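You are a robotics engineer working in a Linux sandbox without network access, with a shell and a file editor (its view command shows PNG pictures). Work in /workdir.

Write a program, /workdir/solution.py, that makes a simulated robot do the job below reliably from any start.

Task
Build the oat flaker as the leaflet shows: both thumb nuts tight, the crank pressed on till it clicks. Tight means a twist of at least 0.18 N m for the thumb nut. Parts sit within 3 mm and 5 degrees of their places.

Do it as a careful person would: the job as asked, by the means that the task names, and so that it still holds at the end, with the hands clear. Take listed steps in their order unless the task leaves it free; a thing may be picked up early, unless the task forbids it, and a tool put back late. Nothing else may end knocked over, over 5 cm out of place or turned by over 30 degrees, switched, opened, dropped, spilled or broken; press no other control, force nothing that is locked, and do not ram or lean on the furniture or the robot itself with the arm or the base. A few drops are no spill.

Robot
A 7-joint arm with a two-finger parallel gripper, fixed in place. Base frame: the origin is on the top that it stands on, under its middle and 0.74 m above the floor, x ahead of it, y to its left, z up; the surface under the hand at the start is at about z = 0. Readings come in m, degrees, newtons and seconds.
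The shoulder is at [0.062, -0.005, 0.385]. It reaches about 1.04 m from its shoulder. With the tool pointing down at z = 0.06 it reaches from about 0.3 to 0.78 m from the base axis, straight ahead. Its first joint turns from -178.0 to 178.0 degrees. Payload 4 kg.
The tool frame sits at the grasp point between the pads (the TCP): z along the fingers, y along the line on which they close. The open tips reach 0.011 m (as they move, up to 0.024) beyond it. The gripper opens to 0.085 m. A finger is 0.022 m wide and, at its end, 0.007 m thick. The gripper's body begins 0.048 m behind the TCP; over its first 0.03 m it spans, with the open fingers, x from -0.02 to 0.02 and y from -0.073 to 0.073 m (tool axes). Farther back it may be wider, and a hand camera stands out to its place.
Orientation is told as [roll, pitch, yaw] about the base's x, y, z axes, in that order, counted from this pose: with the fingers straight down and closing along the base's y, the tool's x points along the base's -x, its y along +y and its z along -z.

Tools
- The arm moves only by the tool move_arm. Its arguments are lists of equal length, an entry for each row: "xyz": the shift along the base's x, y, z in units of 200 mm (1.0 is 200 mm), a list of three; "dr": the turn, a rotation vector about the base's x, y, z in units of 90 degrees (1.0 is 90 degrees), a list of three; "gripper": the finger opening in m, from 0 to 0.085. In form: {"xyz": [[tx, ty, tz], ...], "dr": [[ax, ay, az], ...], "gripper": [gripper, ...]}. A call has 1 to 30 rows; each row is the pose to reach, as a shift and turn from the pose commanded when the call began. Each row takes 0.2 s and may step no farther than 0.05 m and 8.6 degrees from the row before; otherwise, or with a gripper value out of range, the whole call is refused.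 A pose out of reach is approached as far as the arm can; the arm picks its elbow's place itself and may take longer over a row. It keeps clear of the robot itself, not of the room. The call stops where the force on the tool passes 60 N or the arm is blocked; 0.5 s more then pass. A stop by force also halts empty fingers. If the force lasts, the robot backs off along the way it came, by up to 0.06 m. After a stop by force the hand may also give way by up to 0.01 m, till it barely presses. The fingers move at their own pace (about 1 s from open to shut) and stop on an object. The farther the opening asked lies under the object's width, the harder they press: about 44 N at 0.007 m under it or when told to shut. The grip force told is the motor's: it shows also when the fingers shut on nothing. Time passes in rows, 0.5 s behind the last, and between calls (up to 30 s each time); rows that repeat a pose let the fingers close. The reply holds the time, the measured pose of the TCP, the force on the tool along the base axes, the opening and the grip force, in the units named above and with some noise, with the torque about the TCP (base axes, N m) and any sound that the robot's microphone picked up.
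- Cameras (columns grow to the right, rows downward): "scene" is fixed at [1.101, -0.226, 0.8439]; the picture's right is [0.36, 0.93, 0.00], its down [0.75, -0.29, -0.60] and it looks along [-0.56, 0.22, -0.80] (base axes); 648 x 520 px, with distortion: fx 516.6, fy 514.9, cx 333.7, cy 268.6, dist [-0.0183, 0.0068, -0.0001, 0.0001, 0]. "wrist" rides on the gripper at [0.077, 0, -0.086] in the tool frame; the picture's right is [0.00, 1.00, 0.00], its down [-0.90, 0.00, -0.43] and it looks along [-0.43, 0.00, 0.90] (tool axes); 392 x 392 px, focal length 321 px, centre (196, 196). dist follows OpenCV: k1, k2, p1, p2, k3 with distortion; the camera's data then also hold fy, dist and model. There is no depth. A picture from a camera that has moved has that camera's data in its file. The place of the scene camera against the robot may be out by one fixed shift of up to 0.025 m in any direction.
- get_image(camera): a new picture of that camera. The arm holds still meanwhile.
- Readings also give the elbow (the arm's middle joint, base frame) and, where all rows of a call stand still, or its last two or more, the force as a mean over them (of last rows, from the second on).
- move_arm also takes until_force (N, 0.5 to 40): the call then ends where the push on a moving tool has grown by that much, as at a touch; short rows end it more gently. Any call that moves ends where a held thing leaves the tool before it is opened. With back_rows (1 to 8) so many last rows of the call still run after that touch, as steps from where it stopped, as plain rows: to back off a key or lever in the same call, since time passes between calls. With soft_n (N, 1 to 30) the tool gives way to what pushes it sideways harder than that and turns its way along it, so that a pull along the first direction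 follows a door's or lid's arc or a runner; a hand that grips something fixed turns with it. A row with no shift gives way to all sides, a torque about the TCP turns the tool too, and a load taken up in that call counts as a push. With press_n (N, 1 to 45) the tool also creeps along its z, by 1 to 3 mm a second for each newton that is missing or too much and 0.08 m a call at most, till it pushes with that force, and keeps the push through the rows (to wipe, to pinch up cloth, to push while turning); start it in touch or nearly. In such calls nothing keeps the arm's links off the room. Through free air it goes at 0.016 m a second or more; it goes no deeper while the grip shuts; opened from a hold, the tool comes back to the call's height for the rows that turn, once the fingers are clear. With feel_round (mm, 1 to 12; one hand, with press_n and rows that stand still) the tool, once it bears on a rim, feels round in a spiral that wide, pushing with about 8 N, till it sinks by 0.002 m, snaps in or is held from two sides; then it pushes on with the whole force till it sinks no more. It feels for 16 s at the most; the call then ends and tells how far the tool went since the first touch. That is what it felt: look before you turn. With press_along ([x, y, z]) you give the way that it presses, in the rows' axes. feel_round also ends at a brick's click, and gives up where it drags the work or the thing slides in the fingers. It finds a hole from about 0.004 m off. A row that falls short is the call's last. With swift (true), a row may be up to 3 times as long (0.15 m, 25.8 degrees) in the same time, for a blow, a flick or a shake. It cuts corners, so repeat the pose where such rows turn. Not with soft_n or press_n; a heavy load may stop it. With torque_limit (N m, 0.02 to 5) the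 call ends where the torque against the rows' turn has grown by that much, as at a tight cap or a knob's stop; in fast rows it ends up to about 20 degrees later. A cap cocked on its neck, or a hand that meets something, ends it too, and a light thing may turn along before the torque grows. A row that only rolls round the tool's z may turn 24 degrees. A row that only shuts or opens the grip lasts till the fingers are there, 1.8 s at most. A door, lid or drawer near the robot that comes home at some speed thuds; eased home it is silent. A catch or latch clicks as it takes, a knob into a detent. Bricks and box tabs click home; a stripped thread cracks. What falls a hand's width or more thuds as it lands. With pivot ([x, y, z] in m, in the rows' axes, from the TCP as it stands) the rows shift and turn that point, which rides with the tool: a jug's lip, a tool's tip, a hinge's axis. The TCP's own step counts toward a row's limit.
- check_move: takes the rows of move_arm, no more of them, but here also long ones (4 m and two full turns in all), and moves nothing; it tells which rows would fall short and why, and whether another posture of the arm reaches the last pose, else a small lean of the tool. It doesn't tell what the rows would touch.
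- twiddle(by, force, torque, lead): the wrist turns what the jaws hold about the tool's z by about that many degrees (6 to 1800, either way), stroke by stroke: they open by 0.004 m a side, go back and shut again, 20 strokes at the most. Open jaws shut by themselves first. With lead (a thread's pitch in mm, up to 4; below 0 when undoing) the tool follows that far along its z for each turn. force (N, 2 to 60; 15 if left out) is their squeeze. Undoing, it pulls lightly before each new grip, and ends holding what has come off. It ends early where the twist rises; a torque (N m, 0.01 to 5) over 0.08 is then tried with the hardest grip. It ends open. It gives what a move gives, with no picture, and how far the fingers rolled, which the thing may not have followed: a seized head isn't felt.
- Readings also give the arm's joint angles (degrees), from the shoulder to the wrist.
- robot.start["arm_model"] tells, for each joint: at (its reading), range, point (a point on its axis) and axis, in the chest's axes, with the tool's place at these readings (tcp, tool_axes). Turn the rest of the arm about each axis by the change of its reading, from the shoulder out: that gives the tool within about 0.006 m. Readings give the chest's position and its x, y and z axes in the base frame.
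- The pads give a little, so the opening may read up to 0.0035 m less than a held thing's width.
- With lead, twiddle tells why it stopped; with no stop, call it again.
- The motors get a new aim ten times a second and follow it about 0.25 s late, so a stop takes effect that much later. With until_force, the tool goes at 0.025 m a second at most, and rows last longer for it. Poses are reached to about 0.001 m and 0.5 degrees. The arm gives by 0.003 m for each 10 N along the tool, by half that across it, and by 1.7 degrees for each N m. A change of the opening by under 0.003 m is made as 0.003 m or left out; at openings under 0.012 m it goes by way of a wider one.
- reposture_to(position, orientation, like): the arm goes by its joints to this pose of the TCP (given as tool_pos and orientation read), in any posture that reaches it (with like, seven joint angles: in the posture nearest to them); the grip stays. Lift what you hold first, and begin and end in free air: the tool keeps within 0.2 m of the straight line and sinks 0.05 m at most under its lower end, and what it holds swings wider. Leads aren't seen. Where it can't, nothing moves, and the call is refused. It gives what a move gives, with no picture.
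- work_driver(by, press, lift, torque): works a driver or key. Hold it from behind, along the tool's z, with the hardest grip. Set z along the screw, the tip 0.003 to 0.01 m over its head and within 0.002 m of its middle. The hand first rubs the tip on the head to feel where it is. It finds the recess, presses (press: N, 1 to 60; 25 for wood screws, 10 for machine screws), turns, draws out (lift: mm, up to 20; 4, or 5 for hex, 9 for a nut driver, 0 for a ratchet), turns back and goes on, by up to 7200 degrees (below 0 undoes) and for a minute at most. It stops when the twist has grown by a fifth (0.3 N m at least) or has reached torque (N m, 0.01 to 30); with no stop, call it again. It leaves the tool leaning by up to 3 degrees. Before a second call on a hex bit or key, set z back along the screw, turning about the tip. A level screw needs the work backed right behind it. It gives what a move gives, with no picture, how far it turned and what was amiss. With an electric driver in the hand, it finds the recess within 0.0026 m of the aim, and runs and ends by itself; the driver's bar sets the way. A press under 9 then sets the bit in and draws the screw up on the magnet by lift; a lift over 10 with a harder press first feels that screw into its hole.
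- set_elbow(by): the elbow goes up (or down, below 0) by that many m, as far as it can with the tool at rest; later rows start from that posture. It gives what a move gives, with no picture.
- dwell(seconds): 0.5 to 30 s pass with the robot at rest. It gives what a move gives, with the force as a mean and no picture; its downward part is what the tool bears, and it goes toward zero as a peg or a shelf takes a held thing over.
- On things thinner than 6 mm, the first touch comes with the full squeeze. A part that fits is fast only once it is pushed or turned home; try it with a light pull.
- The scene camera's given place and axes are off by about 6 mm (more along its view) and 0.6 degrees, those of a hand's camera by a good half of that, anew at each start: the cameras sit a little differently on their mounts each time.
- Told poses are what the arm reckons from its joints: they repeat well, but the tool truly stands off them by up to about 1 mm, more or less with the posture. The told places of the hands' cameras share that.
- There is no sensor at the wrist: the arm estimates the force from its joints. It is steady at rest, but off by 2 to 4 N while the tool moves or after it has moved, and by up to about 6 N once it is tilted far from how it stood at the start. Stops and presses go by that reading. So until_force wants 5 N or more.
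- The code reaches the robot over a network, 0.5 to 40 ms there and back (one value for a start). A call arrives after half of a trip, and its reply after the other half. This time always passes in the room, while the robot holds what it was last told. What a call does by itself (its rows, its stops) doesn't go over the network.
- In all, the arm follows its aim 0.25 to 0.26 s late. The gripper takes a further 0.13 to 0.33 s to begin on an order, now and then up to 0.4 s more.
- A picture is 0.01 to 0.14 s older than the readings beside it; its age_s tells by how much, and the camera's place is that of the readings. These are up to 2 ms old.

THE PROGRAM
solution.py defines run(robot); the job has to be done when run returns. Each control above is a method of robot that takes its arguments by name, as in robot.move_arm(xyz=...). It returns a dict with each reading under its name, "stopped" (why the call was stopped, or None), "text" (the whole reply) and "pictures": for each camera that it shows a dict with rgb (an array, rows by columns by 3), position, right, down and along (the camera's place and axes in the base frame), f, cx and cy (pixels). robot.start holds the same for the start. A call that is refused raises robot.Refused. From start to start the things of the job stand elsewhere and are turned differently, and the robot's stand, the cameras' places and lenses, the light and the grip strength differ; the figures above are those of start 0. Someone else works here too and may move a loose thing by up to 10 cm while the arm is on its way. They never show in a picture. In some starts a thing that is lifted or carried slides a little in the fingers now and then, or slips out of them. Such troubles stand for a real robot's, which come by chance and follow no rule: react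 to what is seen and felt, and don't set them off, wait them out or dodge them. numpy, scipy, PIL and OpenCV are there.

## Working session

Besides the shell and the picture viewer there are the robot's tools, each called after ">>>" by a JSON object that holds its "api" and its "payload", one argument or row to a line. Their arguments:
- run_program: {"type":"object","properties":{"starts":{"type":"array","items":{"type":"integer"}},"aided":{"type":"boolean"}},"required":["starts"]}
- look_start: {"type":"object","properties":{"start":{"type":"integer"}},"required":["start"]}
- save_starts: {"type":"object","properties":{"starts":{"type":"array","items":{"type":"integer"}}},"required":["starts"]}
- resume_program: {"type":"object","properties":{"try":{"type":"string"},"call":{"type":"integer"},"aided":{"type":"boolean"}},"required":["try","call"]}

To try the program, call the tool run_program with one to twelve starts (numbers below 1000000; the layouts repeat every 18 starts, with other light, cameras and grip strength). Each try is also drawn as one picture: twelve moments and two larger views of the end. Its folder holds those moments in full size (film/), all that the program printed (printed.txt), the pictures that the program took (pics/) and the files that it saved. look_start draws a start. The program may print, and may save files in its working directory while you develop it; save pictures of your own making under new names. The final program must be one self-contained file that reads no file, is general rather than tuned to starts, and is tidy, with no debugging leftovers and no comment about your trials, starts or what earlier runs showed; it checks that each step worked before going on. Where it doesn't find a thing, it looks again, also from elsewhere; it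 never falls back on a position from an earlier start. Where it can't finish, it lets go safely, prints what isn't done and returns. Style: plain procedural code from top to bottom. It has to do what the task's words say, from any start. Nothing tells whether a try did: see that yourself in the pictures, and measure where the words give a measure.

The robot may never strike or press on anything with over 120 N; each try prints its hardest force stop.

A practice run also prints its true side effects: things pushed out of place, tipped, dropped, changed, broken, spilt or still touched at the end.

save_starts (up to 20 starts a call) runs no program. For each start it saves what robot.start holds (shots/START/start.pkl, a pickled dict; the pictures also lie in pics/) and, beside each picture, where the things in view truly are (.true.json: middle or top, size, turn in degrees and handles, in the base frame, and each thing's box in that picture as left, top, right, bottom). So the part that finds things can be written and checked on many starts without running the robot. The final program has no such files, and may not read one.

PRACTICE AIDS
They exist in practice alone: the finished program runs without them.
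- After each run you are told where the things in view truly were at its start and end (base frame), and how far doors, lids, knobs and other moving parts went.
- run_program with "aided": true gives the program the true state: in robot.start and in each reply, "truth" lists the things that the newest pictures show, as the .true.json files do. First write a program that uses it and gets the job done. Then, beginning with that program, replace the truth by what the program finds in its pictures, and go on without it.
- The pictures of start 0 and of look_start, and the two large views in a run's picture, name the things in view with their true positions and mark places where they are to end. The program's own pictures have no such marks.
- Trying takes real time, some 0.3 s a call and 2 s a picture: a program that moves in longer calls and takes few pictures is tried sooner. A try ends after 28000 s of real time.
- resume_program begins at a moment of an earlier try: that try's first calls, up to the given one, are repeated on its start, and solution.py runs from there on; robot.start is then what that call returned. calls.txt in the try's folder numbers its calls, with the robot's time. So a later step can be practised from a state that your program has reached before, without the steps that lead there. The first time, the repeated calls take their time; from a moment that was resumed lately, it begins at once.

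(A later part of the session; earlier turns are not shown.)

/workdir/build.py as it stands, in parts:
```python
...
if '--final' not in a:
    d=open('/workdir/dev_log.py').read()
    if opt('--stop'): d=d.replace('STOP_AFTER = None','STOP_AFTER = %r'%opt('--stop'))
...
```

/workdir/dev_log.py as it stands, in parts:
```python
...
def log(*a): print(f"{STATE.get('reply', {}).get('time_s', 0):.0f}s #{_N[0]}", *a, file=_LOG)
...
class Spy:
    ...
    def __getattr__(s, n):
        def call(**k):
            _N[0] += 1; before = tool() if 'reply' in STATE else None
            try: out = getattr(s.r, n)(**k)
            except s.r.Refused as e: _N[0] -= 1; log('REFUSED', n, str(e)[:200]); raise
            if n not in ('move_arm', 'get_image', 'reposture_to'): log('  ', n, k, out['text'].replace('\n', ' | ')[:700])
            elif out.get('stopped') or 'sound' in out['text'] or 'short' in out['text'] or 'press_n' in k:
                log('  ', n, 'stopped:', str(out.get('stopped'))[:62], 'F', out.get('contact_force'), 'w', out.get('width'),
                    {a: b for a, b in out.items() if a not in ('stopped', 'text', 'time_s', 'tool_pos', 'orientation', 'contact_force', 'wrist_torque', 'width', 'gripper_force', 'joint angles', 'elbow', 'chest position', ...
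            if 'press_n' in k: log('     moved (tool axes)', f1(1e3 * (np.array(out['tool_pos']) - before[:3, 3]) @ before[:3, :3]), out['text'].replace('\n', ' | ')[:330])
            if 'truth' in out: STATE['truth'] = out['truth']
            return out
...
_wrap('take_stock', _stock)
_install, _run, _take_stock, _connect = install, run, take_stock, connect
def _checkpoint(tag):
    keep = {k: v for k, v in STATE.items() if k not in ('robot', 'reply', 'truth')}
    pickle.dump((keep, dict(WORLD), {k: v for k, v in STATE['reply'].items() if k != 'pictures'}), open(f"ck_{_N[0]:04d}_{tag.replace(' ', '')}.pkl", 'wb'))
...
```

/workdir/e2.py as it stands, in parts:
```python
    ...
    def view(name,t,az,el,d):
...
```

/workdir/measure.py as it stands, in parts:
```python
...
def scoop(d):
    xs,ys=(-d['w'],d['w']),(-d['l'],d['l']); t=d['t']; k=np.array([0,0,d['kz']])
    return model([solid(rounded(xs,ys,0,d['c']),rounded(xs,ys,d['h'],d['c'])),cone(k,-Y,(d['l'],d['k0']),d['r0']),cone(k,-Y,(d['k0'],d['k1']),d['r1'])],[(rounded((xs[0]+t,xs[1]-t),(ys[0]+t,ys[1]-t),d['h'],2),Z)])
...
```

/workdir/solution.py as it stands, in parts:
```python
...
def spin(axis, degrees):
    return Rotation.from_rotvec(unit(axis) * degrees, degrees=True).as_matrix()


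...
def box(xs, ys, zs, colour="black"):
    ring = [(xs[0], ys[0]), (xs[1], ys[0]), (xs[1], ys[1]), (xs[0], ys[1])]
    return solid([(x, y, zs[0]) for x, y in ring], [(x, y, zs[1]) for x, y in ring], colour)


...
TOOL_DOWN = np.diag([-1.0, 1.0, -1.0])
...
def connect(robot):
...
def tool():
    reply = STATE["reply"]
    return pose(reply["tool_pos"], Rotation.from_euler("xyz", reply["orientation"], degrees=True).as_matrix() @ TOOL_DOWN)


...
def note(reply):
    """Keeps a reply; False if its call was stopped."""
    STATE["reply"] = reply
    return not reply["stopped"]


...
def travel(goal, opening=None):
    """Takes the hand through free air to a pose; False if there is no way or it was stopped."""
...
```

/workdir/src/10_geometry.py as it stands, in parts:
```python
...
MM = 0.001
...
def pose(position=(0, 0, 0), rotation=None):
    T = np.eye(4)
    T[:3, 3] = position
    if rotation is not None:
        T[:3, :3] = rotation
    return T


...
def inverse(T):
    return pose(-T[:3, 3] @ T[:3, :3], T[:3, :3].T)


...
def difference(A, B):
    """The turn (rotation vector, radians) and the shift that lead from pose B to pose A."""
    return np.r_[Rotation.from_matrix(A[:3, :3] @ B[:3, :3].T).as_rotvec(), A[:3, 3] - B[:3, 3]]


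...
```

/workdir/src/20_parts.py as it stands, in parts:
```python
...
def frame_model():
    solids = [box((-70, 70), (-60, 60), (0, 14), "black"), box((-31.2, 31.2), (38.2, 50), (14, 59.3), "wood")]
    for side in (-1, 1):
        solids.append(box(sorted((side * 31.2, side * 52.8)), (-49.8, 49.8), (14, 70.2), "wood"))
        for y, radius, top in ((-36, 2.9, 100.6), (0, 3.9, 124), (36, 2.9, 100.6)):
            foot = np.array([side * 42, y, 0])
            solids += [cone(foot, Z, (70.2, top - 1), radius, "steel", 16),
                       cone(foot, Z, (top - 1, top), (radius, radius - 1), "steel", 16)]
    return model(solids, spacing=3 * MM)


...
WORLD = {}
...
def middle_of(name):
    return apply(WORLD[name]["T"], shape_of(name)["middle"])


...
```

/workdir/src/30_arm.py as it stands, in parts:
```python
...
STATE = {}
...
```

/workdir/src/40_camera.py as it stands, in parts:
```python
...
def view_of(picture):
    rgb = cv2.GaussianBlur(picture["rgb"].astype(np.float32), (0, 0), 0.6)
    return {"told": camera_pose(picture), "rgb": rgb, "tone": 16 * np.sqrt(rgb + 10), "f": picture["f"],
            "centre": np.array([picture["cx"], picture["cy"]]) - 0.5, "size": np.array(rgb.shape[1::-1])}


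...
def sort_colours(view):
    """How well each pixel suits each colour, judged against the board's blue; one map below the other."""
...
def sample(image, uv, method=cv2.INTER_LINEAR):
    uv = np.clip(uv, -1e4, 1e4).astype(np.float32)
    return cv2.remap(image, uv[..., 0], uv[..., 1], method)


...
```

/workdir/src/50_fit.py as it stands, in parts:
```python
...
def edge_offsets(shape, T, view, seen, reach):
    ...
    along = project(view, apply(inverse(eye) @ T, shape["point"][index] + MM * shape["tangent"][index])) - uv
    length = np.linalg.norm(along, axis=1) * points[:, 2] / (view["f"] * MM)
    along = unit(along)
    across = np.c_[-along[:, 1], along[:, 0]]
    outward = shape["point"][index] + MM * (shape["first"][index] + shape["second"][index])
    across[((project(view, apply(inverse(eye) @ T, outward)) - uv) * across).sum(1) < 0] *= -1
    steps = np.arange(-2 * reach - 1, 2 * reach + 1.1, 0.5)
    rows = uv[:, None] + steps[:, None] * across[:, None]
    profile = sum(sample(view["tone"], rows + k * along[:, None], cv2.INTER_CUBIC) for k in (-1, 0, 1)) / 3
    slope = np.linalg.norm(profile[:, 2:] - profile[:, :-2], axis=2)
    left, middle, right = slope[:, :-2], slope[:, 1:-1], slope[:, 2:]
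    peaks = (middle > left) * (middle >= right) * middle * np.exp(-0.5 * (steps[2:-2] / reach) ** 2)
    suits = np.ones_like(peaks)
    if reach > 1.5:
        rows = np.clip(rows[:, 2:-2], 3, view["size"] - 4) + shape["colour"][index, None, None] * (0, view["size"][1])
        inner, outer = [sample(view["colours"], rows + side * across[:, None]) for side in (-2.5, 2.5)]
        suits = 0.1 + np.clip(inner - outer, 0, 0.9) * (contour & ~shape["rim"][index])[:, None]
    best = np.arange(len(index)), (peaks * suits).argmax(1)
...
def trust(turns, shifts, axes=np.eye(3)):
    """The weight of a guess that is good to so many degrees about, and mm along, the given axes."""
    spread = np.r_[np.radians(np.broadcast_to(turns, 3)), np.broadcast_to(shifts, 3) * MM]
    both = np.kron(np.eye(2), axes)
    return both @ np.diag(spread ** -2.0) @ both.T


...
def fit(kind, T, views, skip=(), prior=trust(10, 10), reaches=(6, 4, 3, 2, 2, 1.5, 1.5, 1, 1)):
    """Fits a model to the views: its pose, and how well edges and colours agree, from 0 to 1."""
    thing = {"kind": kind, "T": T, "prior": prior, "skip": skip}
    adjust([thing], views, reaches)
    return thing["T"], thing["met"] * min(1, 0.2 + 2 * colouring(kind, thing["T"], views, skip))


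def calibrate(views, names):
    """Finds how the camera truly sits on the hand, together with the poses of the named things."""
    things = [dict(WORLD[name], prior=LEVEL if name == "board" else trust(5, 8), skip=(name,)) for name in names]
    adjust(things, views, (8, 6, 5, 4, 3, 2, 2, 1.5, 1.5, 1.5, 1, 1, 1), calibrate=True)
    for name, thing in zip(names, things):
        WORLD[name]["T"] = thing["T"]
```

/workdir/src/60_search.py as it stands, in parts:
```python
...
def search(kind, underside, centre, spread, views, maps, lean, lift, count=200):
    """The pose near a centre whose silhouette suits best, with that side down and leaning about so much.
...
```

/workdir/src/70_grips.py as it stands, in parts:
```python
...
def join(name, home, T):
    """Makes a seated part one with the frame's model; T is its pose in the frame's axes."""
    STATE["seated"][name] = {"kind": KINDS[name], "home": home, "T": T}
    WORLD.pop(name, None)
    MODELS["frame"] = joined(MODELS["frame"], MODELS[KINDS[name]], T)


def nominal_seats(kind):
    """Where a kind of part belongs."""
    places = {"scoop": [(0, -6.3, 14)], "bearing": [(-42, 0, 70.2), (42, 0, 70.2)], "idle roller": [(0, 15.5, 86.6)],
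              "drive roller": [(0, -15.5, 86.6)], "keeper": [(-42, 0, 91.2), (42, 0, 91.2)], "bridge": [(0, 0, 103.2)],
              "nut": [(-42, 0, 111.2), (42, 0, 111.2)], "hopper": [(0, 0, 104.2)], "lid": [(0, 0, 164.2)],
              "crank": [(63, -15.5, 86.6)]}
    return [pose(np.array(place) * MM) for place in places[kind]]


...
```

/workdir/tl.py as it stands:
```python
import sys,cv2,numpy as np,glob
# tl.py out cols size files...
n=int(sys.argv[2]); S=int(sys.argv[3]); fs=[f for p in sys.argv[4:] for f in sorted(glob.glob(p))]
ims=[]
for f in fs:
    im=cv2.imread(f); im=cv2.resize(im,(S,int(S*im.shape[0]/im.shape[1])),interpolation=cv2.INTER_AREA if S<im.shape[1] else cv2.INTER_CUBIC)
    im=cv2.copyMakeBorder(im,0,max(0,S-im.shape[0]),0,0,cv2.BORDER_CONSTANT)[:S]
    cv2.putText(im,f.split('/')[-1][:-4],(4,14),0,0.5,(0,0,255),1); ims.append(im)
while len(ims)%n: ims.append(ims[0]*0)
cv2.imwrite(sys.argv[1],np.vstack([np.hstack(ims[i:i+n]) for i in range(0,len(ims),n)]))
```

```bash
cd /workdir && grep -A22 "take idle" runs/014_start15/log.txt | grep "grip q\|frame True"; grep -B1 "take idle" runs/014_start15/log.txt | head -1; ls runs/014_start15/d01[4-6]*; python tl.py tmp/a.png 2 640 runs/014_start15/d0148*grip.jpg runs/014_start15/d015*frame.jpg runs/014_start15/d016*frame.jpg
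```

```text
295s #152    grip q=0.79 turn[0.0 1.0 -0.0] shift[0.9 -0.0 -1.6]
295s #152    frame True turn[0.2 -0.4 -0.1] shift[1.4 1.0 0.6]
300s #157    grip q=0.84 turn[-0.0 -0.4 -0.1] shift[-0.1 0.0 -0.1]
300s #157    frame True turn[0.1 -0.3 -0.0] shift[0.2 0.1 0.3]
316s #168    frame True turn[0.0 0.5 -0.1] shift[-0.0 -0.2 -0.2]
289s #148    grip q=0.80 turn[-0.0 0.3 0.0] shift[1.5 -0.0 -1.1]
runs/014_start15/d0148_3_grip.jpg
runs/014_start15/d0152_4_grip.jpg
runs/014_start15/d0152_5_frame.jpg
runs/014_start15/d0157_6_grip.jpg
runs/014_start15/d0157_7_frame.jpg
runs/014_start15/d0168_8_frame.jpg
```

View /workdir/tmp/a.png

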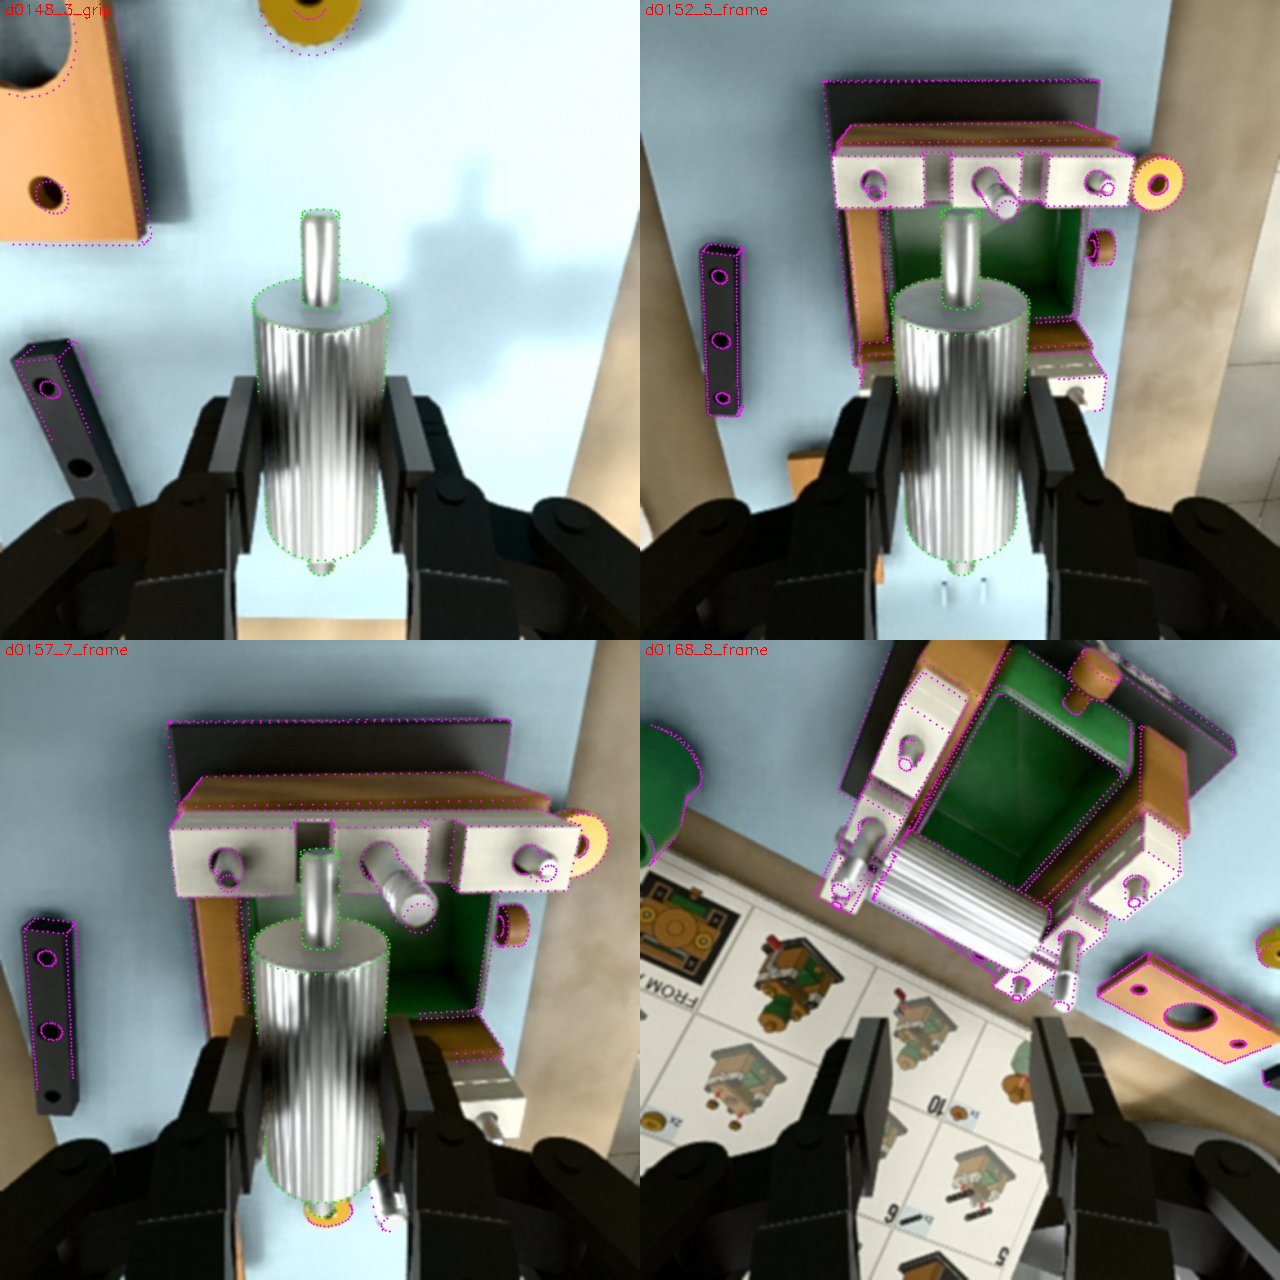

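```bash
cd /workdir
cat runs/013_start15/pics/006_wrist.json 2>/dev/null | head -c 600; ls runs/013_start15/pics | wc -l; ls runs/013_start15/pics | head -70 | tr '\n' ' '; sed -n 1,60p runs/013_start15/calls.txt | grep get_image | tr '\n' ';'; cat measure.py | head -60
```

```text
{"position": [0.2703, -0.3241, 0.4302], "right": [-0.0002, 1.0, 0.0013], "down": [0.9593, 0.0006, -0.2825], "along": [-0.2825, 0.0012, -0.9593], "f": 321.2, "cx": 196.0, "cy": 196.0, "age_s": 0.021}418
000_scene.json 000_scene.png 000_wrist.json 000_wrist.png 003_wrist.json 003_wrist.png 006_wrist.json 006_wrist.png 010_wrist.json 010_wrist.png 013_wrist.json 013_wrist.png 016_wrist.json 016_wrist.png 018_wrist.json 018_wrist.png 021_wrist.json 021_wrist.png 024_wrist.json 024_wrist.png 026_wrist.json 026_wrist.png 029_wrist.json 029_wrist.png 031_wrist.json 031_wrist.png 034_wrist.json 034_wrist.png 036_wrist.json 036_wrist.png 041_wrist.json 041_wrist.png 050_wrist.json 050_wrist.png 053_wrist.json 053_wrist.png 059_wrist.json 059_wrist.png 070_wrist.json 070_wrist.png 073_wrist.json 073_wrist.png 077_wrist.json 077_wrist.png 080_wrist.json 080_wrist.png 084_wrist.json 084_wrist.png 093_wrist.json 093_wrist.png 098_wrist.json 098_wrist.png 1004_wrist.json 1004_wrist.png 1009_wrist.json 1009_wrist.png 1014_wrist.json 1014_wrist.png 1023_wrist.json 1023_wrist.png 1031_wrist.json 1031_wrist.png 1033_wrist.json 1033_wrist.png 103_wrist.json 103_wrist.png 113_wrist.json 113_wrist.png 122_wrist.json 122_wrist.png 3 3.3 s get_image;5 6.0 s get_image;7 8.8 s get_image;9 11.7 s get_image;11 16.9 s get_image;13 19.1 s get_image;15 22.3 s get_image;17 32.4 s get_image;19 35.3 s get_image;21 37.8 s get_image;23 40.6 s get_image;25 65.9 s get_image;27 68.9 s get_image;30 83.0 s get_image;38 92.1 s get_image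;40 95.3 s get_image;45 102.3 s get_image;55 114.0 s get_image;57 118.7 s get_image;exec(open('src/10_geometry.py').read())
import pickle,sys
O=np.zeros(3)
def frame(d):
    s=[box((-d['bx'],d['bx']),(-d['by'],d['by']),(0,d['bh']))]
    for k in (-1,1):
        s.append(box(sorted((k*d['wi'],k*d['wo'])),(-d['wy'],d['wy']),(d['bh'],d['wh'])))
        s.append(cone(np.array([k*d['px'],0,0]),Z,(d['wh'],d['sh']-1),d['sr']))
        s.append(cone(np.array([k*d['px'],0,0]),Z,(d['sh']-1,d['sh']),(d['sr'],d['sr']-1)))
        for j in (-1,1):
            s.append(cone(np.array([k*d['px'],j*d['py'],0]),Z,(d['wh'],d['ph']-1),d['pr']))
            s.append(cone(np.array([k*d['px'],j*d['py'],0]),Z,(d['ph']-1,d['ph']),(d['pr'],d['pr']-1)))
    s.append(box((-d['wi'],d['wi']),(d['k0'],d['k1']),(d['bh'],d['kh'])))
    return model(s)
def bearing(d):
    xs=(-d['w'],d['w'])
    s=[box(xs,(-d['l'],d['l']),(0,d['n'])),box(xs,(-d['a'],d['a']),(d['n'],d['h'])),box(xs,(d['b'],d['l']),(d['n'],d['h'])),box(xs,(-d['l'],-d['b']),(d['n'],d['h']))]
    return model(s,[(circle((0,y,d['h']),Z,r),Z) for y,r in ((-d['py'],d['r1']),(0,d['r0']),(d['py'],d['r1']))])
def keeper(d):
    return model([box((-d['w'],d['w']),(-d['l'],d['l']),(0,d['h']))],[(circle((0,y,d['h']),Z,r),Z) for y,r in ((-d['py'],d['r1']),(0,d['r0']),(d['py'],d['r1']))])
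def bridge(d):
    return model([box((-d['l'],d['l']),(-d['w'],d['w']),(0,d['h']))],[(circle((y,0,d['h']),Z,r),Z) for y,r in ((-d['px'],d['r1']),(0,d['r0']),(d['px'],d['r1']))])
def nut(d): return model([cone(O,Z,(0,d['h']),d['r'])],[(circle((0,0,d['h']),Z,d['r0']),Z)])
def roller(d): return model([cone(O,X,(-d['l'],d['l']),d['r']),cone(O,X,(d['l'],d['b']),d['s']),cone(O,X,(-d['a'],-d['l']),d['s'])])
def scoop(d):
    xs,ys=(-d['w'],d['w']),(-d['l'],d['l']); t=d['t']; k=np.array([0,0,d['kz']])
    return model([solid(rounded(xs,ys,0,d['c']),rounded(xs,ys,d['h'],d['c'])),cone(k,-Y,(d['l'],d['k0']),d['r0']),cone(k,-Y,(d['k0'],d['k1']),d['r1'])],[(rounded((xs[0]+t,xs[1]-t),(ys[0]+t,ys[1]-t),d['h'],2),Z)])
def hopper(d):
    return model([cone(O,Z,(0,d['z0']),d['r0']),cone(O,Z,(d['z0'],d['z1']),d['r1']),cone(O,Z,(d['z1'],d['z2']),(d['r1'],d['r2'])),cone(O,Z,(d['z2'],d['h']),d['r2'])],[(circle((0,0,d['h']),Z,d['ri']),Z)])
def lid(d):
    return model([cone(O,Z,(0,d['z0']),d['r0']),cone(O,Z,(d['z0'],d['z1']),d['r1']),cone(O,Z,(d['z1'],d['z2']),d['r2']),cone(O,Z,(d['z2'],d['h']),d['r3'])])
def crank(d):
    return model([cone(O,X,(0,d['h']),d['r']),box((d['a0'],d['a1']),(-d['w'],d['w']),(-d['al'],0)),cone(-Z*d['R'],X,(d['a1'],d['e']),d['r2'])],[(circle(O,X,d['r0']),-X)])
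def P(x,y,z,yaw): return pose((x,y,z),spin(Z,yaw))
objs=dict(
 frame=[frame,dict(bx=70,by=60,bh=14.1,wi=31.1,wo=53.05,wy=49.3,wh=70.3,px=42,py=36,sh=124,sr=4,ph=101.1,pr=3,k0=38.2,k1=50.1,kh=59.4),P(.4,-.325,.014,0),'bx sh'],
 bearing=[bearing,dict(w=8,l=48,n=12.4,a=11.1,b=20.05,h=21,py=36,r0=4.5,r1=3.5),P(.558,-.364,.014,64),'l h'],
 keeper=[keeper,dict(w=8,l=48,h=12,py=36,r0=4.5,r1=3.5),P(.071,-.232,.014,-82),'l h'],
 bridge=[bridge,dict(l=56,w=24,h=8,px=42,r1=4.5,r0=15.5),P(.215,-.245,.022,0),'l h'],
 nut=[nut,dict(r=13,h=14,r0=4.3),P(.222,-.319,.014,0),''],
 idle=[roller,dict(l=32,r=15,s=3.9,a=52,b=52),P(.125,-.323,.029,0),'r'],
 drive=[roller,dict(l=32,r=15,s=3.9,a=52,b=78),P(.675,-.323,.029,0),'r'],
 scoop=[scoop,dict(w=29,l=43,h=36,c=4,t=2.5,kz=20,k0=52,k1=60,r0=4,r1=8),P(.01,-.3195,.014,0),'w h'],
 hopper=[hopper,dict(z0=8,r0=15,z1=18,r1=19,z2=44,r2=29.5,h=66,ri=26.5),P(.564,-.215,.014,0),'h'],
 lid=[lid,dict(z0=6,r0=25,z1=11,r1=29.5,z2=20,r2=9,h=31,r3=10),P(.674,-.209,.014,0),'h z0 r0'],
 crank=[crank,dict(h=22,r=10,a0=17,a1=23,w=6,al=50,R=50,e=53,r2=9,r0=4),pose((.7455,-.275,.024),spin(X,90)),''],
)
NOM=pose((0.077,0,-0.086),np.array([[0,1,0],[-0.9012,0,-0.4334],[-0.4334,0,0.9012]]).T)
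fing=model([box((-13,13),(40,75),(-90,13)),box((-13,13),(-75,-40),(-90,13))])
views=[]
for f,n in (('runs/004_start15/views.pkl',7),('runs/005_start15/views.pkl',99)):
    for name,r,im in pickle.load(open(f,'rb'))[:n]:
        u,_,vt=np.linalg.svd(np.c_[im['right'],im['down'],im['along']])
        views.append(dict(name=name,T=pose(im['position'],u@vt),rgb=im['rgb'],img=cv2.GaussianBlur(im['rgb'].astype(np.float32),(0,0),0.6),f=im['f'],c=np.array([im['cx'],im['cy']])-0.5,shift=np.zeros(3)))
M=np.eye(4)
def proj(v,Pc): return Pc[:,:2]/Pc[:,2:]*v['f']+v['c']
def visible(k,v,shapes):
    sh=shapes[k]; T=objs[k][2]; C=shifted(v['T']@M,v['shift']); eye=apply(inverse(T),C[:3,3])
    ray=eye-sh['point']; f1=(ray*sh['first']).sum(1)>0; f2=(ray*sh['second']).sum(1)>0
    idx=np.flatnonzero(np.where(sh['crease'],f1|f2,f1!=f2))
```

```bash
cd /workdir && python - <<'EOF'
s=open('dev_log.py').read()
s=s.replace("_install, _run,","""_snap = snap
def snap():
    v = _snap()
    with open('snaps.pkl', 'ab') as f:
        pickle.dump({'n': _N[0], 'pic': STATE['last picture'], 'tool': v['tool'], 'opening': v['opening'], 'held': STATE['held'] and dict(STATE['held']), 'mount': STATE['mount'],
                     'told mount': STATE['told mount'], 'world': {n: dict(t) for n, t in WORLD.items()}, 'seated': dict(STATE['seated'])}, f)
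    return v
_install, _run,""")
s=s.replace("            if 'truth' in out","            if n == 'get_image': STATE['last picture'] = out['pictures'][k['camera']]\n            if 'truth' in out")
s=s.replace("('robot', 'reply', 'truth')","('robot', 'reply', 'truth', 'last picture')")
open('dev_log.py','w').write(s)
EOF
cat > t7.py <<'EOF'
exec(open('dev.py').read())
import re
R='runs/013_start15'
keep,world,reply=pickle.load(open(glob.glob(R+'/ck_*scoop.pkl')[0],'rb')); STATE.update(keep); WORLD.update(world)
files=sorted(glob.glob(R+'/pics/*_wrist.png'),key=lambda f:int(os.path.basename(f).split('_')[0]))[1:]
calls=[int(l.split()[0]) for l in open(R+'/calls.txt') if 'get_image' in l]
held={int(re.search(r'#(\d+)',l).group(1))-2 for l in open(R+'/log.txt') if 'grip q' in l}
print(len(files),len(calls))
def load(f,c):
    p=json.load(open(f[:-3]+'json')); p['rgb']=cv2.imread(f)[:,:,::-1]; v=view_of(p)
    v.update(tool=v['told']@inverse(STATE['told mount']),opening=0.085 if c<28 else 0.026,holding=(),n=c); sort_colours(v); return v
V=[load(f,c) for f,c in zip(files,calls) if c<300]
free=[v for v in V if v['n'] not in held]
m0=STATE['mount']
def show(tag): 
    d=difference(inverse(STATE['told mount'])@STATE['mount'],pose()); print(tag,'cam axes: turn',np.degrees(d[:3]).round(2),'shift',(d[3:]*1e3).round(2),' z:',{n:round(middle_of(n)[2]*1e3,1) for n in ('frame','bridge','hopper','lid','keeper 1','keeper 2','bearing 2','nut 1','idle roller')})
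show('online')
static=['board','frame','bridge','hopper','lid','keeper 1','keeper 2','bearing 2','nut 1','nut 2','idle roller','drive roller','crank']
del WORLD['scoop'],WORLD['bearing 1']
W0={n:dict(t) for n,t in WORLD.items()}
for tag,vs in (('survey',free[:7]),('frame4',free[7:11]),('later',free[11:]),('all',free)):
    STATE['mount']=m0; WORLD.update({n:dict(t) for n,t in W0.items()})
    calibrate(vs,static); show(tag)
pickle.dump((STATE['mount'],dict(WORLD)),open('tmp/m13.pkl','wb'))
EOF
python t7.py
```

```text
207 207
online cam axes: turn [-0.04 -0.03  0.12] shift [-0.29 -0.4  -5.68]  z: {'frame': np.float64(77.0), 'bridge': np.float64(25.2), 'hopper': np.float64(47.0), 'lid': np.float64(29.6), 'keeper 1': np.float64(19.2), 'keeper 2': np.float64(18.6), 'bearing 2': np.float64(24.2), 'nut 1': np.float64(20.1), 'idle roller': np.float64(28.5)}
survey cam axes: turn [-0.06  0.03  0.04] shift [-0.87 -0.2  -4.65]  z: {'frame': np.float64(76.7), 'bridge': np.float64(25.0), 'hopper': np.float64(46.3), 'lid': np.float64(29.0), 'keeper 1': np.float64(18.9), 'keeper 2': np.float64(18.0), 'bearing 2': np.float64(24.5), 'nut 1': np.float64(19.3), 'idle roller': np.float64(27.9)}
frame4 cam axes: turn [ 0.04 -0.08  0.16] shift [ 0.93  0.7  -5.91]  z: {'frame': np.float64(77.7), 'bridge': np.float64(25.7), 'hopper': np.float64(46.9), 'lid': np.float64(28.1), 'keeper 1': np.float64(19.4), 'keeper 2': np.float64(18.7), 'bearing 2': np.float64(24.5), 'nut 1': np.float64(21.0), 'idle roller': np.float64(29.0)}
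later cam axes: turn [-0.02  0.05  0.12] shift [-0.2  -0.05 -5.64]  z: {'frame': np.float64(77.3), 'bridge': np.float64(25.7), 'hopper': np.float64(47.4), 'lid': np.float64(29.3), 'keeper 1': np.float64(19.7), 'keeper 2': np.float64(19.7), 'bearing 2': np.float64(24.5), 'nut 1': np.float64(20.3), 'idle roller': np.float64(28.7)}
all cam axes: turn [-0.04  0.01  0.15] shift [-0.07 -0.07 -5.37]  z: {'frame': np.float64(77.4), 'bridge': np.float64(25.8), 'hopper': np.float64(47.5), 'lid': np.float64(30.1), 'keeper 1': np.float64(19.9), 'keeper 2': np.float64(19.5), 'bearing 2': np.float64(24.7), 'nut 1': np.float64(20.7), 'idle roller': np.float64(28.8)}
```

```bash
cd /workdir && python - <<'EOF'
import json
for t in json.load(open('shots/15/pics/000_scene.true.json'))['things']: print(t['name'],t['size'],t['foot_top_z'],end='; ')
EOF
cp src/50_fit.py tmp/50_fit.bak; python - <<'EOF'
s=open('/workdir/src/50_fit.py').read()
s=s.replace('''    profile = sum(sample(view["tone"], rows + k * along[:, None], cv2.INTER_CUBIC) for k in (-1, 0, 1)) / 3
''','''    profile = sum(sample(view["rgb"], rows + k * along[:, None], cv2.INTER_CUBIC) for k in (-1, 0, 1)).clip(0) / 3 + 10
    usual = profile.mean(1, keepdims=True)
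    profile = 16 * np.sqrt(profile) if reach > 1.5 else 8 * np.sqrt(usual) * (profile / usual) ** GAMMA / GAMMA
''')
open('/workdir/src/50_fit.py','w').write(s)
s=open('/workdir/t7.py').read()
a=s.index("for tag,vs in")
s=s[:a]+'''
def zs(): return ' '.join(f"{n[:3]}{middle_of(n)[2]*1e3-z:+.1f}" for n,z in (('frame',76),('bridge',26),('hopper',47),('lid',29.5),('keeper 1',20),('keeper 2',20),('bearing 2',24.5),('nut 1',20.9),('idle roller',29),('drive roller',29)))
hv=[v for v in V if v['n'] in held]
for GAMMA in (0.5,1,1.5,2.2):
  for tag,vs in (('survey',free[:7]),('all',free)):
    STATE['mount']=m0; WORLD.update({n:dict(t) for n,t in W0.items()})
    calibrate(vs,static); d=difference(inverse(STATE['told mount'])@STATE['mount'],pose()); print(GAMMA,tag,np.degrees(d[:3]).round(2),(d[3:]*1e3).round(2),zs())
  out=[]
  for v in hv[:10]:
    kind='scoop' if v['n']<50 else 'bearing'; v['opening']=0.0027 if kind=='scoop' else 0.016
    y=-41.6 if kind=='scoop' else 37 if 110<v['n']<145 else 18; z=54.2 if kind=='scoop' else 34.7 if y==37 else 27.7
    best=None
    for R in ([np.c_[-X,Y,-Z],np.c_[X,-Y,-Z]] if kind=='scoop' else [np.c_[Y,X,-Z],np.c_[-Y,-X,-Z]]):
        g=inverse(pose(np.array([0,y,z])*MM,R)); STATE['held']=dict(kind=kind,grip=g,centre=np.array([0,0,.015])); v['holding']=()
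        T,q=fit(kind,v['tool']@g,[v],(),trust((1,6,1),(3,.5,3),v['tool'][:3,:3]),(4,3,2,2,1.5,1.5,1,1,1))
        if best is None or q>best[0]: best=(q,(difference(inverse(v['tool'])@T,g)[3:]*1e3).round(1))
    out.append(f"{v['n']}:{best[1]}")
  print('    ',' '.join(out))
'''
open('/workdir/t7.py','w').write(s)
EOF
python t7.py
```

```text
flaker frame [0.14, 0.12, 0.124] [0.014, 0.138]; flake scoop [0.058, 0.103, 0.036] [0.014, 0.05]; bearing bar [0.016, 0.096, 0.021] [0.014, 0.035]; keeper bar [0.016, 0.096, 0.012] [0.014, 0.026]; bearing bar [0.016, 0.096, 0.021] [0.014, 0.035]; keeper bar [0.016, 0.096, 0.012] [0.014, 0.026]; drive roller [0.03, 0.03, 0.13] [0.012, 0.046]; idle roller [0.03, 0.03, 0.104] [0.012, 0.046]; bridge plate [0.112, 0.048, 0.008] [0.022, 0.03]; hopper [0.059, 0.059, 0.066] [0.014, 0.08]; hopper lid [0.059, 0.059, 0.031] [0.014, 0.045]; thumb nut [0.026, 0.026, 0.014] [0.014, 0.028]; thumb nut [0.026, 0.026, 0.014] [0.014, 0.028]; crank handle [0.07, 0.02, 0.053] [0.014, 0.034]; flaker board [0.86, 0.24, 0.022] [0.0, 0.022]; flaker leaflet [0.42, 0.193, 0.265] [0.0, 0.265]; 207 207
online cam axes: turn [-0.04 -0.03  0.12] shift [-0.29 -0.4  -5.68]  z: {'frame': np.float64(77.0), 'bridge': np.float64(25.2), 'hopper': np.float64(47.0), 'lid': np.float64(29.6), 'keeper 1': np.float64(19.2), 'keeper 2': np.float64(18.6), 'bearing 2': np.float64(24.2), 'nut 1': np.float64(20.1), 'idle roller': np.float64(28.5)}
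0.5 survey [-0.06  0.03  0.04] [-0.84 -0.16 -4.59] fra+0.7 bri-0.9 hop-0.8 lid-0.5 kee-1.1 kee-2.0 bea+0.1 nut-1.5 idl-1.0 dri-1.7
0.5 all [-0.04  0.01  0.15] [-0.07 -0.08 -5.35] fra+1.3 bri-0.2 hop+0.5 lid+0.6 kee-0.2 kee-0.5 bea+0.2 nut-0.2 idl-0.1 dri-0.1
     38:[ 0.2  0.1 -0.6] 40:[ 0.5  0.1 -0.5] 45:[ 0.6  0.2 -0.4] 74:[-0.1  0.1 -0.9] 78:[ 0.5  0.1 -1.3] 83:[ 0.4  0.1 -1.3] 92:[ 0.1  0.1 -1. ] 120:[ 0.3  0.1 -0.2] 124:[ 0.7  0.1 -0.4] 129:[ 0.7  0.1 -0.4]
1 survey [-0.07  0.03  0.06] [-0.81 -0.31 -5.1 ] fra+1.3 bri-0.6 hop+0.1 lid+0.0 kee-0.2 kee-1.0 bea+0.2 nut-0.7 idl-1.0 dri-0.8
1 all [-0.06  0.02  0.16] [-0.13 -0.05 -5.36] fra+1.5 bri+0.0 hop+0.9 lid+0.9 kee+0.2 kee-0.1 bea+0.4 nut+0.1 idl-0.0 dri+0.1
     38:[ 0.3  0.1 -0.8] 40:[ 0.4  0.1 -0.7] 45:[ 0.4  0.2 -0.4] 74:[-0.2  0.1 -0.9] 78:[ 0.1  0.1 -1.1] 83:[ 0.1  0.1 -1.1] 92:[-0.1  0.1 -0.9] 120:[ 0.2  0.1 -0.2] 124:[ 0.4  0.1 -0.3] 129:[ 0.5  0.1 -0.3]
1.5 survey [-0.06  0.05  0.09] [-0.84 -0.14 -5.39] fra+1.9 bri+0.1 hop+0.7 lid+0.5 kee+0.4 kee-0.0 bea+0.7 nut+0.3 idl-0.6 dri-0.0
1.5 all [-0.07  0.03  0.15] [-0.17  0.04 -5.35] fra+1.7 bri+0.3 hop+1.1 lid+1.1 kee+0.4 kee+0.1 bea+0.6 nut+0.3 idl+0.1 dri+0.3
     38:[ 0.2  0.1 -1. ] 40:[ 0.3  0.1 -0.9] 45:[ 0.2  0.1 -0.5] 74:[-0.4  0.  -0.7] 78:[-0.2  0.  -0.8] 83:[-0.2  0.1 -0.8] 92:[-0.3  0.1 -0.7] 120:[-0.   0.1 -0.1] 124:[ 0.1  0.1 -0.2] 129:[ 0.1  0.1 -0.2]
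2.2 survey [-0.05  0.07  0.09] [-0.93  0.08 -5.79] fra+2.5 bri+0.9 hop+1.3 lid+2.0 kee+1.0 kee+0.8 bea+1.1 nut+0.9 idl-0.0 dri+0.8
2.2 all [-0.06  0.04  0.14] [-0.22  0.21 -5.44] fra+1.9 bri+0.6 hop+1.2 lid+1.3 kee+0.7 kee+0.4 bea+0.8 nut+0.5 idl+0.3 dri+0.7
     38:[ 0.2  0.1 -1.3] 40:[ 0.2  0.2 -1.2] 45:[ 0.   0.1 -0.6] 74:[-0.6  0.  -0.6] 78:[-0.6  0.  -0.7] 83:[-0.6  0.  -0.7] 92:[-0.6  0.  -0.7] 120:[-0.4  0.1 -0. ] 124:[-0.4  0.1 -0.1] 129:[-0.3  0.  -0.1]
```

```bash
cd /workdir && python - <<'EOF'
s=open('src/50_fit.py').read()
s=s.replace("8 * np.sqrt(usual) * (profile / usual) ** GAMMA / GAMMA","5.7 * np.sqrt(usual) * (profile / usual) ** 1.4")
open('src/50_fit.py','w').write(s)
s=open('src/40_camera.py').read()
s=s.replace('''"rgb": rgb, "tone": 16 * np.sqrt(rgb + 10), "f": picture["f"],''','''"rgb": rgb, "f": picture["f"],''')
open('src/40_camera.py','w').write(s)
s=open('src/20_parts.py').read()
s=s.replace("(0, 14), \"black\"), box((-31.2, 31.2), (38.2, 50), (14, 59.3)","(0, 15.3), \"black\"), box((-31.2, 31.2), (38.2, 50), (15.3, 60.4)")
s=s.replace("(14, 70.2), \"wood\"","(15.3, 71.2), \"wood\"").replace("100.6","101.8").replace("(70.2, top - 1)","(71.2, top - 1)")
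open('src/20_parts.py','w').write(s)
s=open('src/70_grips.py').read()
s=s.replace("(0, -6.3, 14)","(0, -6, 15.5)").replace("70.2","71.2").replace("86.6","87.3").replace("91.2","92.2").replace("103.2","104.2X").replace("111.2","112.2").replace("(0, 0, 104.2)]","(0, 0, 105.2)]").replace("164.2","165.2").replace("104.2X","104.2")
open('src/70_grips.py','w').write(s)
EOF
grep -n -A6 "def nominal_seats" src/70_grips.py
cat > e4.py <<'EOF'


def run(robot):
    connect(robot)
    out = open('log.txt', 'w')
    T0 = pose((0.42, -0.3, 0.2), spin(Z, 90) @ TOOL_DOWN)
    travel(T0)
    total = np.zeros(3); base = tool()
    def step(d, tag, rows=1, **k):
        nonlocal total
        r = robot.move_arm(xyz=[(np.array(d) * (i + 1) / rows / 200).tolist() for i in range(rows)], dr=[[0, 0, 0]] * rows, gripper=[0.085] * rows, **k); note(r); total = total + d
        e = difference(tool(), base)
        print(tag, 'cmd', total.round(1), 'err', (e[3:] * 1e3 - total).round(1), 'rot', np.degrees(e[:3]).round(1), 'F', r['contact_force'], r['time_s'], r['stopped'], file=out)
    print('arrive', (difference(base, T0) * [57, 57, 57, 1e3, 1e3, 1e3]).round(1), file=out)
    for i in range(2): step((0, 0, 0), 'still')
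    for i in range(2): step((0, 0, 30), 'up'); step((0, 0, -30), 'down')
    for ax in (X, Y):
        for i in range(5): step(0.4 * ax, '+')
        for i in range(7): step(-0.4 * ax, '-')
    for i in range(5): step((0, 0, -6), 'stage', 3, until_force=6)
    step((0, 0, -40), 'long', 20, until_force=6)
    step((0, 0, 0), 'still')
    note(robot.dwell(seconds=2)); step((0, 0, 0), 'still')
    step((0, 0, 60), 'long up', 30, until_force=5)
    step((0, 0, -20), 'down', 20, until_force=5)
EOF
cat src/*.py e4.py > solution.py
```

```text
278:def nominal_seats(kind):
279-    """Where a kind of part belongs."""
280-    places = {"scoop": [(0, -6, 15.5)], "bearing": [(-42, 0, 71.2), (42, 0, 71.2)], "idle roller": [(0, 15.5, 87.3)],
281-              "drive roller": [(0, -15.5, 87.3)], "keeper": [(-42, 0, 92.2), (42, 0, 92.2)], "bridge": [(0, 0, 104.2)],
282-              "nut": [(-42, 0, 112.2), (42, 0, 112.2)], "hopper": [(0, 0, 105.2)], "lid": [(0, 0, 165.2)],
283-              "crank": [(63, -15.5, 87.3)]}
284-    return [pose(np.array(place) * MM) for place in places[kind]]
```

>>> {"api": "run_program", "payload": {
  "starts": [15]
}}

```text
start 15: the program ran to its end; ended at 51 s after 42 calls; force stops 0; side effects: none; picture: runs/015_start15/film.png
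truly, at the start (base frame, m): flaker frame middle [0.4, -0.325, 0.076], turned 0.0 degrees; flake scoop middle [0.01, -0.328, 0.032], turned 0.0 degrees; bearing bar middle [0.46, -0.184, 0.025], turned -160.0 degrees; keeper bar middle [0.071, -0.232, 0.02], turned -82.0 degrees; bearing bar middle [0.558, -0.364, 0.025], turned 64.0 degrees; keeper bar middle [0.349, -0.198, 0.02], turned 80.0 degrees; drive roller middle [0.688, -0.323, 0.029], turned -90.0 degrees; idle roller middle [0.125, -0.323, 0.029], turned -90.0 degrees; bridge plate middle [0.215, -0.245, 0.026], turned 0.0 degrees; hopper middle [0.564, -0.215, 0.047], turned -111.0 degrees; hopper lid middle [0.674, -0.209, 0.03], turned -14.0 degrees; thumb nut middle [0.222, -0.319, 0.021], turned 98.0 degrees; thumb nut middle [0.423, -0.419, 0.021], turned -42.0 degrees; crank handle middle [0.772, -0.25, 0.024], turned 90.0 degrees; flaker board middle [0.4, -0.3, 0.011], turned 0.0 degrees; flaker leaflet middle [0.4, -0.02, 0.133], turned 0.0 degrees
truly, at the end (base frame, m): flaker frame middle [0.4, -0.325, 0.076], turned 0.0 degrees; flake scoop middle [0.01, -0.328, 0.032], turned 0.0 degrees; bearing bar middle [0.46, -0.184, 0.025], turned -160.0 degrees; keeper bar middle [0.071, -0.232, 0.02], turned -82.0 degrees; bearing bar middle [0.558, -0.364, 0.025], turned 64.0 degrees; keeper bar middle [0.349, -0.198, 0.02], turned 80.0 degrees; drive roller middle [0.688, -0.323, 0.029], turned -90.0 degrees; idle roller middle [0.125, -0.323, 0.029], turned -90.0 degrees; bridge plate middle [0.215, -0.245, 0.026], turned 0.0 degrees; hopper middle [0.564, -0.215, 0.047], turned -111.0 degrees; hopper lid middle [0.674, -0.209, 0.03], turned -14.0 degrees; thumb nut middle [0.222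, -0.319, 0.021], turned 98.0 degrees; thumb nut middle [0.423, -0.419, 0.021], turned -42.0 degrees; crank handle middle [0.772, -0.25, 0.024], turned 90.0 degrees; flaker board middle [0.4, -0.3, 0.011], turned 0.0 degrees; flaker leaflet middle [0.4, -0.02, 0.133], turned 0.0 degrees
```

```bash
cd /workdir && cat runs/015_start15/log.txt
```

```text
arrive [-0.1  0.2 -0.2  0.2  0.1  0.1]
still cmd [0. 0. 0.] err [-0.1  0.   0.2] rot [ 0.   0.  -0.1] F [-1.7, -0.4, 3.3] 5.0 None
still cmd [0. 0. 0.] err [-0.1 -0.1  0.3] rot [ 0.   0.  -0.1] F [-1.8, -0.6, 3.2] 5.8 None
up cmd [ 0.  0. 30.] err [-0.6 -0.1 -0.1] rot [-0.1 -0.1 -0.1] F [-0.4, -0.4, 0.2] 6.5 None
down cmd [0. 0. 0.] err [-0.3  0.5 -0.2] rot [ 0.   0.  -0.1] F [-0.4, 0.6, 1.6] 7.2 None
up cmd [ 0.  0. 30.] err [-0.2 -0.1 -0.6] rot [-0.1 -0.1 -0.1] F [-0.4, -0.9, 2.0] 7.9 None
down cmd [0. 0. 0.] err [-0.1 -0.4 -0.1] rot [ 0.   0.  -0.1] F [-1.0, -1.8, 1.5] 8.6 None
+ cmd [0.4 0.  0. ] err [-0.8 -0.3  0.1] rot [-0.  -0.1 -0.1] F [-0.6, -1.4, 1.8] 9.3 None
+ cmd [0.8 0.  0. ] err [ 0.3 -0.1  0.1] rot [ 0.   0.  -0.1] F [-0.7, -1.8, 1.1] 10.1 None
+ cmd [1.2 0.  0. ] err [-0.2 -0.1  0. ] rot [ 0.   0.  -0.1] F [-0.9, -2.1, 1.1] 10.8 None
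+ cmd [1.6 0.  0. ] err [-0.6 -0.1  0.1] rot [ 0.   0.  -0.1] F [-0.8, -2.0, 1.0] 11.5 None
+ cmd [2. 0. 0.] err [-0.1 -0.3  0.1] rot [ 0.   0.  -0.1] F [-0.4, -1.1, 1.1] 12.2 None
- cmd [1.6 0.  0. ] err [ 0.3 -0.3  0.1] rot [ 0.   0.  -0.1] F [-0.6, -1.1, 1.2] 13.0 None
- cmd [1.2 0.  0. ] err [-0.3  0.5  0.2] rot [-0.  -0.1 -0.1] F [-0.5, -0.7, 0.9] 13.7 None
- cmd [0.8 0.  0. ] err [0.1 0.5 0.2] rot [ 0.   0.  -0.1] F [-0.2, -0.9, 1.1] 14.4 None
- cmd [0.4 0.  0. ] err [0.5 0.5 0.1] rot [ 0.   0.  -0.1] F [-0.5, -0.7, 1.1] 15.1 None
- cmd [0. 0. 0.] err [-0.5 -0.4  0.2] rot [-0.  -0.1 -0.1] F [-0.6, -1.2, 0.8] 15.8 None
- cmd [-0.4  0.   0. ] err [-0.1 -0.4  0.1] rot [ 0.   0.  -0.1] F [-0.6, -1.2, 0.8] 16.6 None
- cmd [-0.8  0.   0. ] err [-0.3  0.3  0.1] rot [-0.  -0.1 -0.1] F [-0.2, -1.7, 0.9] 17.3 None
+ cmd [-0.8  0.4  0. ] err [-0.  -0.1 -0.1] rot [ 0.   0.  -0.1] F [-0.2, -1.4, 0.7] 18.0 None
+ cmd [-0.8  0.8  0. ] err [-0.  -0.5 -0.1] rot [ 0.   0.  -0.1] F [-0.1, -1.4, 0.7] 18.7 None
+ cmd [-0.8  1.2  0. ] err [ 0.4 -0.1 -0.1] rot [ 0.   0.  -0.1] F [-0.3, -1.4, 0.8] 19.4 None
+ cmd [-0.8  1.6  0. ] err [-0.6 -0.3  0. ] rot [-0.  -0.1 -0.1] F [-0.2, -1.3, 0.7] 20.2 None
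+ cmd [-0.8  2.   0. ] err [-0.1  0.5  0. ] rot [ 0.   0.  -0.1] F [-0.1, -1.6, 0.9] 20.9 None
- cmd [-0.8  1.6  0. ] err [-0.6 -0.3 -0.1] rot [-0.  -0.1 -0.1] F [-0.1, -1.3, 0.9] 21.6 None
- cmd [-0.8  1.2  0. ] err [-0.5  0.2 -0.2] rot [ 0.   0.  -0.1] F [0.1, -1.4, 0.6] 22.3 None
- cmd [-0.8  0.8  0. ] err [0.6 0.3 0. ] rot [ 0.   0.  -0.1] F [-0.2, -1.2, 0.8] 23.1 None
- cmd [-0.8  0.4  0. ] err [-0.1 -0.6 -0.3] rot [ 0.   0.  -0.1] F [-0.4, -1.0, 0.8] 23.8 None
- cmd [-0.8  0.   0. ] err [-0.1 -0.1 -0.3] rot [ 0.   0.  -0.1] F [-0.2, -1.3, 0.9] 24.5 None
- cmd [-0.8 -0.4  0. ] err [-0.   0.3 -0.3] rot [ 0.   0.  -0.1] F [-0.2, -1.1, 0.9] 25.2 None
- cmd [-0.8 -0.8  0. ] err [-0.6 -0.1 -0.4] rot [ 0.   0.  -0.1] F [-0.5, -1.3, 0.5] 25.9 None
stage cmd [-0.8 -0.8 -6. ] err [-0.4 -0.  -0.5] rot [ 0.   0.  -0.1] F [-0.5, -1.0, 1.0] 27.1 None
stage cmd [ -0.8  -0.8 -12. ] err [-0.1 -0.4 -0.5] rot [ 0.   0.  -0.1] F [-0.2, -0.4, 2.2] 28.2 None
stage cmd [ -0.8  -0.8 -18. ] err [-0.4  0.1  0. ] rot [ 0.   0.  -0.1] F [-0.1, -0.8, 2.0] 29.3 None
stage cmd [ -0.8  -0.8 -24. ] err [-0.4 -0.3 -0.2] rot [ 0.   0.  -0.1] F [0.5, -0.3, 2.0] 30.6 None
stage cmd [ -0.8  -0.8 -30. ] err [ 0.1 -0.4 -0.1] rot [ 0.   0.  -0.1] F [0.9, -0.6, 1.1] 31.7 None
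long cmd [ -0.8  -0.8 -70. ] err [-0.4 -0.2 -0.4] rot [ 0.   0.  -0.1] F [-1.0, -0.2, 3.0] 36.2 None
still cmd [ -0.8  -0.8 -70. ] err [-0.3 -0.3  0. ] rot [-0.  -0.1 -0.1] F [-0.9, -0.1, 3.2] 36.9 None
still cmd [ -0.8  -0.8 -70. ] err [-0.3 -0.3  0. ] rot [ 0.   0.  -0.1] F [-0.9, -0.4, 3.2] 40.2 None
long up cmd [ -0.8  -0.8 -10. ] err [-0.1 -0.5  0.1] rot [-0.  -0.1 -0.1] F [0.0, -0.1, -0.2] 46.7 None
down cmd [ -0.8  -0.8 -30. ] err [-0.1 -0.  -0.6] rot [ 0.   0.  -0.1] F [0.8, 0.4, 2.2] 51.2 None
```

```bash
cd /workdir && cat > e4.py <<'EOF'


def run(robot):
    connect(robot)
    out = open('log.txt', 'w')
    travel(pose((0.43, -0.3, 0.17), TOOL_DOWN))
    total = np.zeros(3); base = tool()
    def pic():
        p = robot.get_image(camera='wrist')['pictures']['wrist']; return np.float32(p['rgb'].mean(2))[10:230], np.array(p['position'])
    im0, p0 = pic()
    def step(d):
        nonlocal total
        r = robot.move_arm(xyz=[(np.array(d) / 200).tolist()] * 2, dr=[[0, 0, 0]] * 2, gripper=[0.085] * 2); note(r); total = total + d
        im, p = pic(); W = np.eye(2, 3, dtype=np.float32)
        cv2.findTransformECC(im0, im, W, cv2.MOTION_TRANSLATION, (3, 100, 1e-6))
        print('cmd', total.round(1), 'told', (difference(tool(), base)[3:] * 1e3).round(1), 'cam', ((p - p0) * 1e3).round(1), 'px', W[::-1, 2].round(2), r['joint angles'], file=out)
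    for ax in (X, Y):
        for i in range(7): step(0.3 * ax)
EOF
cat src/*.py e4.py > solution.py
```

```text
(no output)
```

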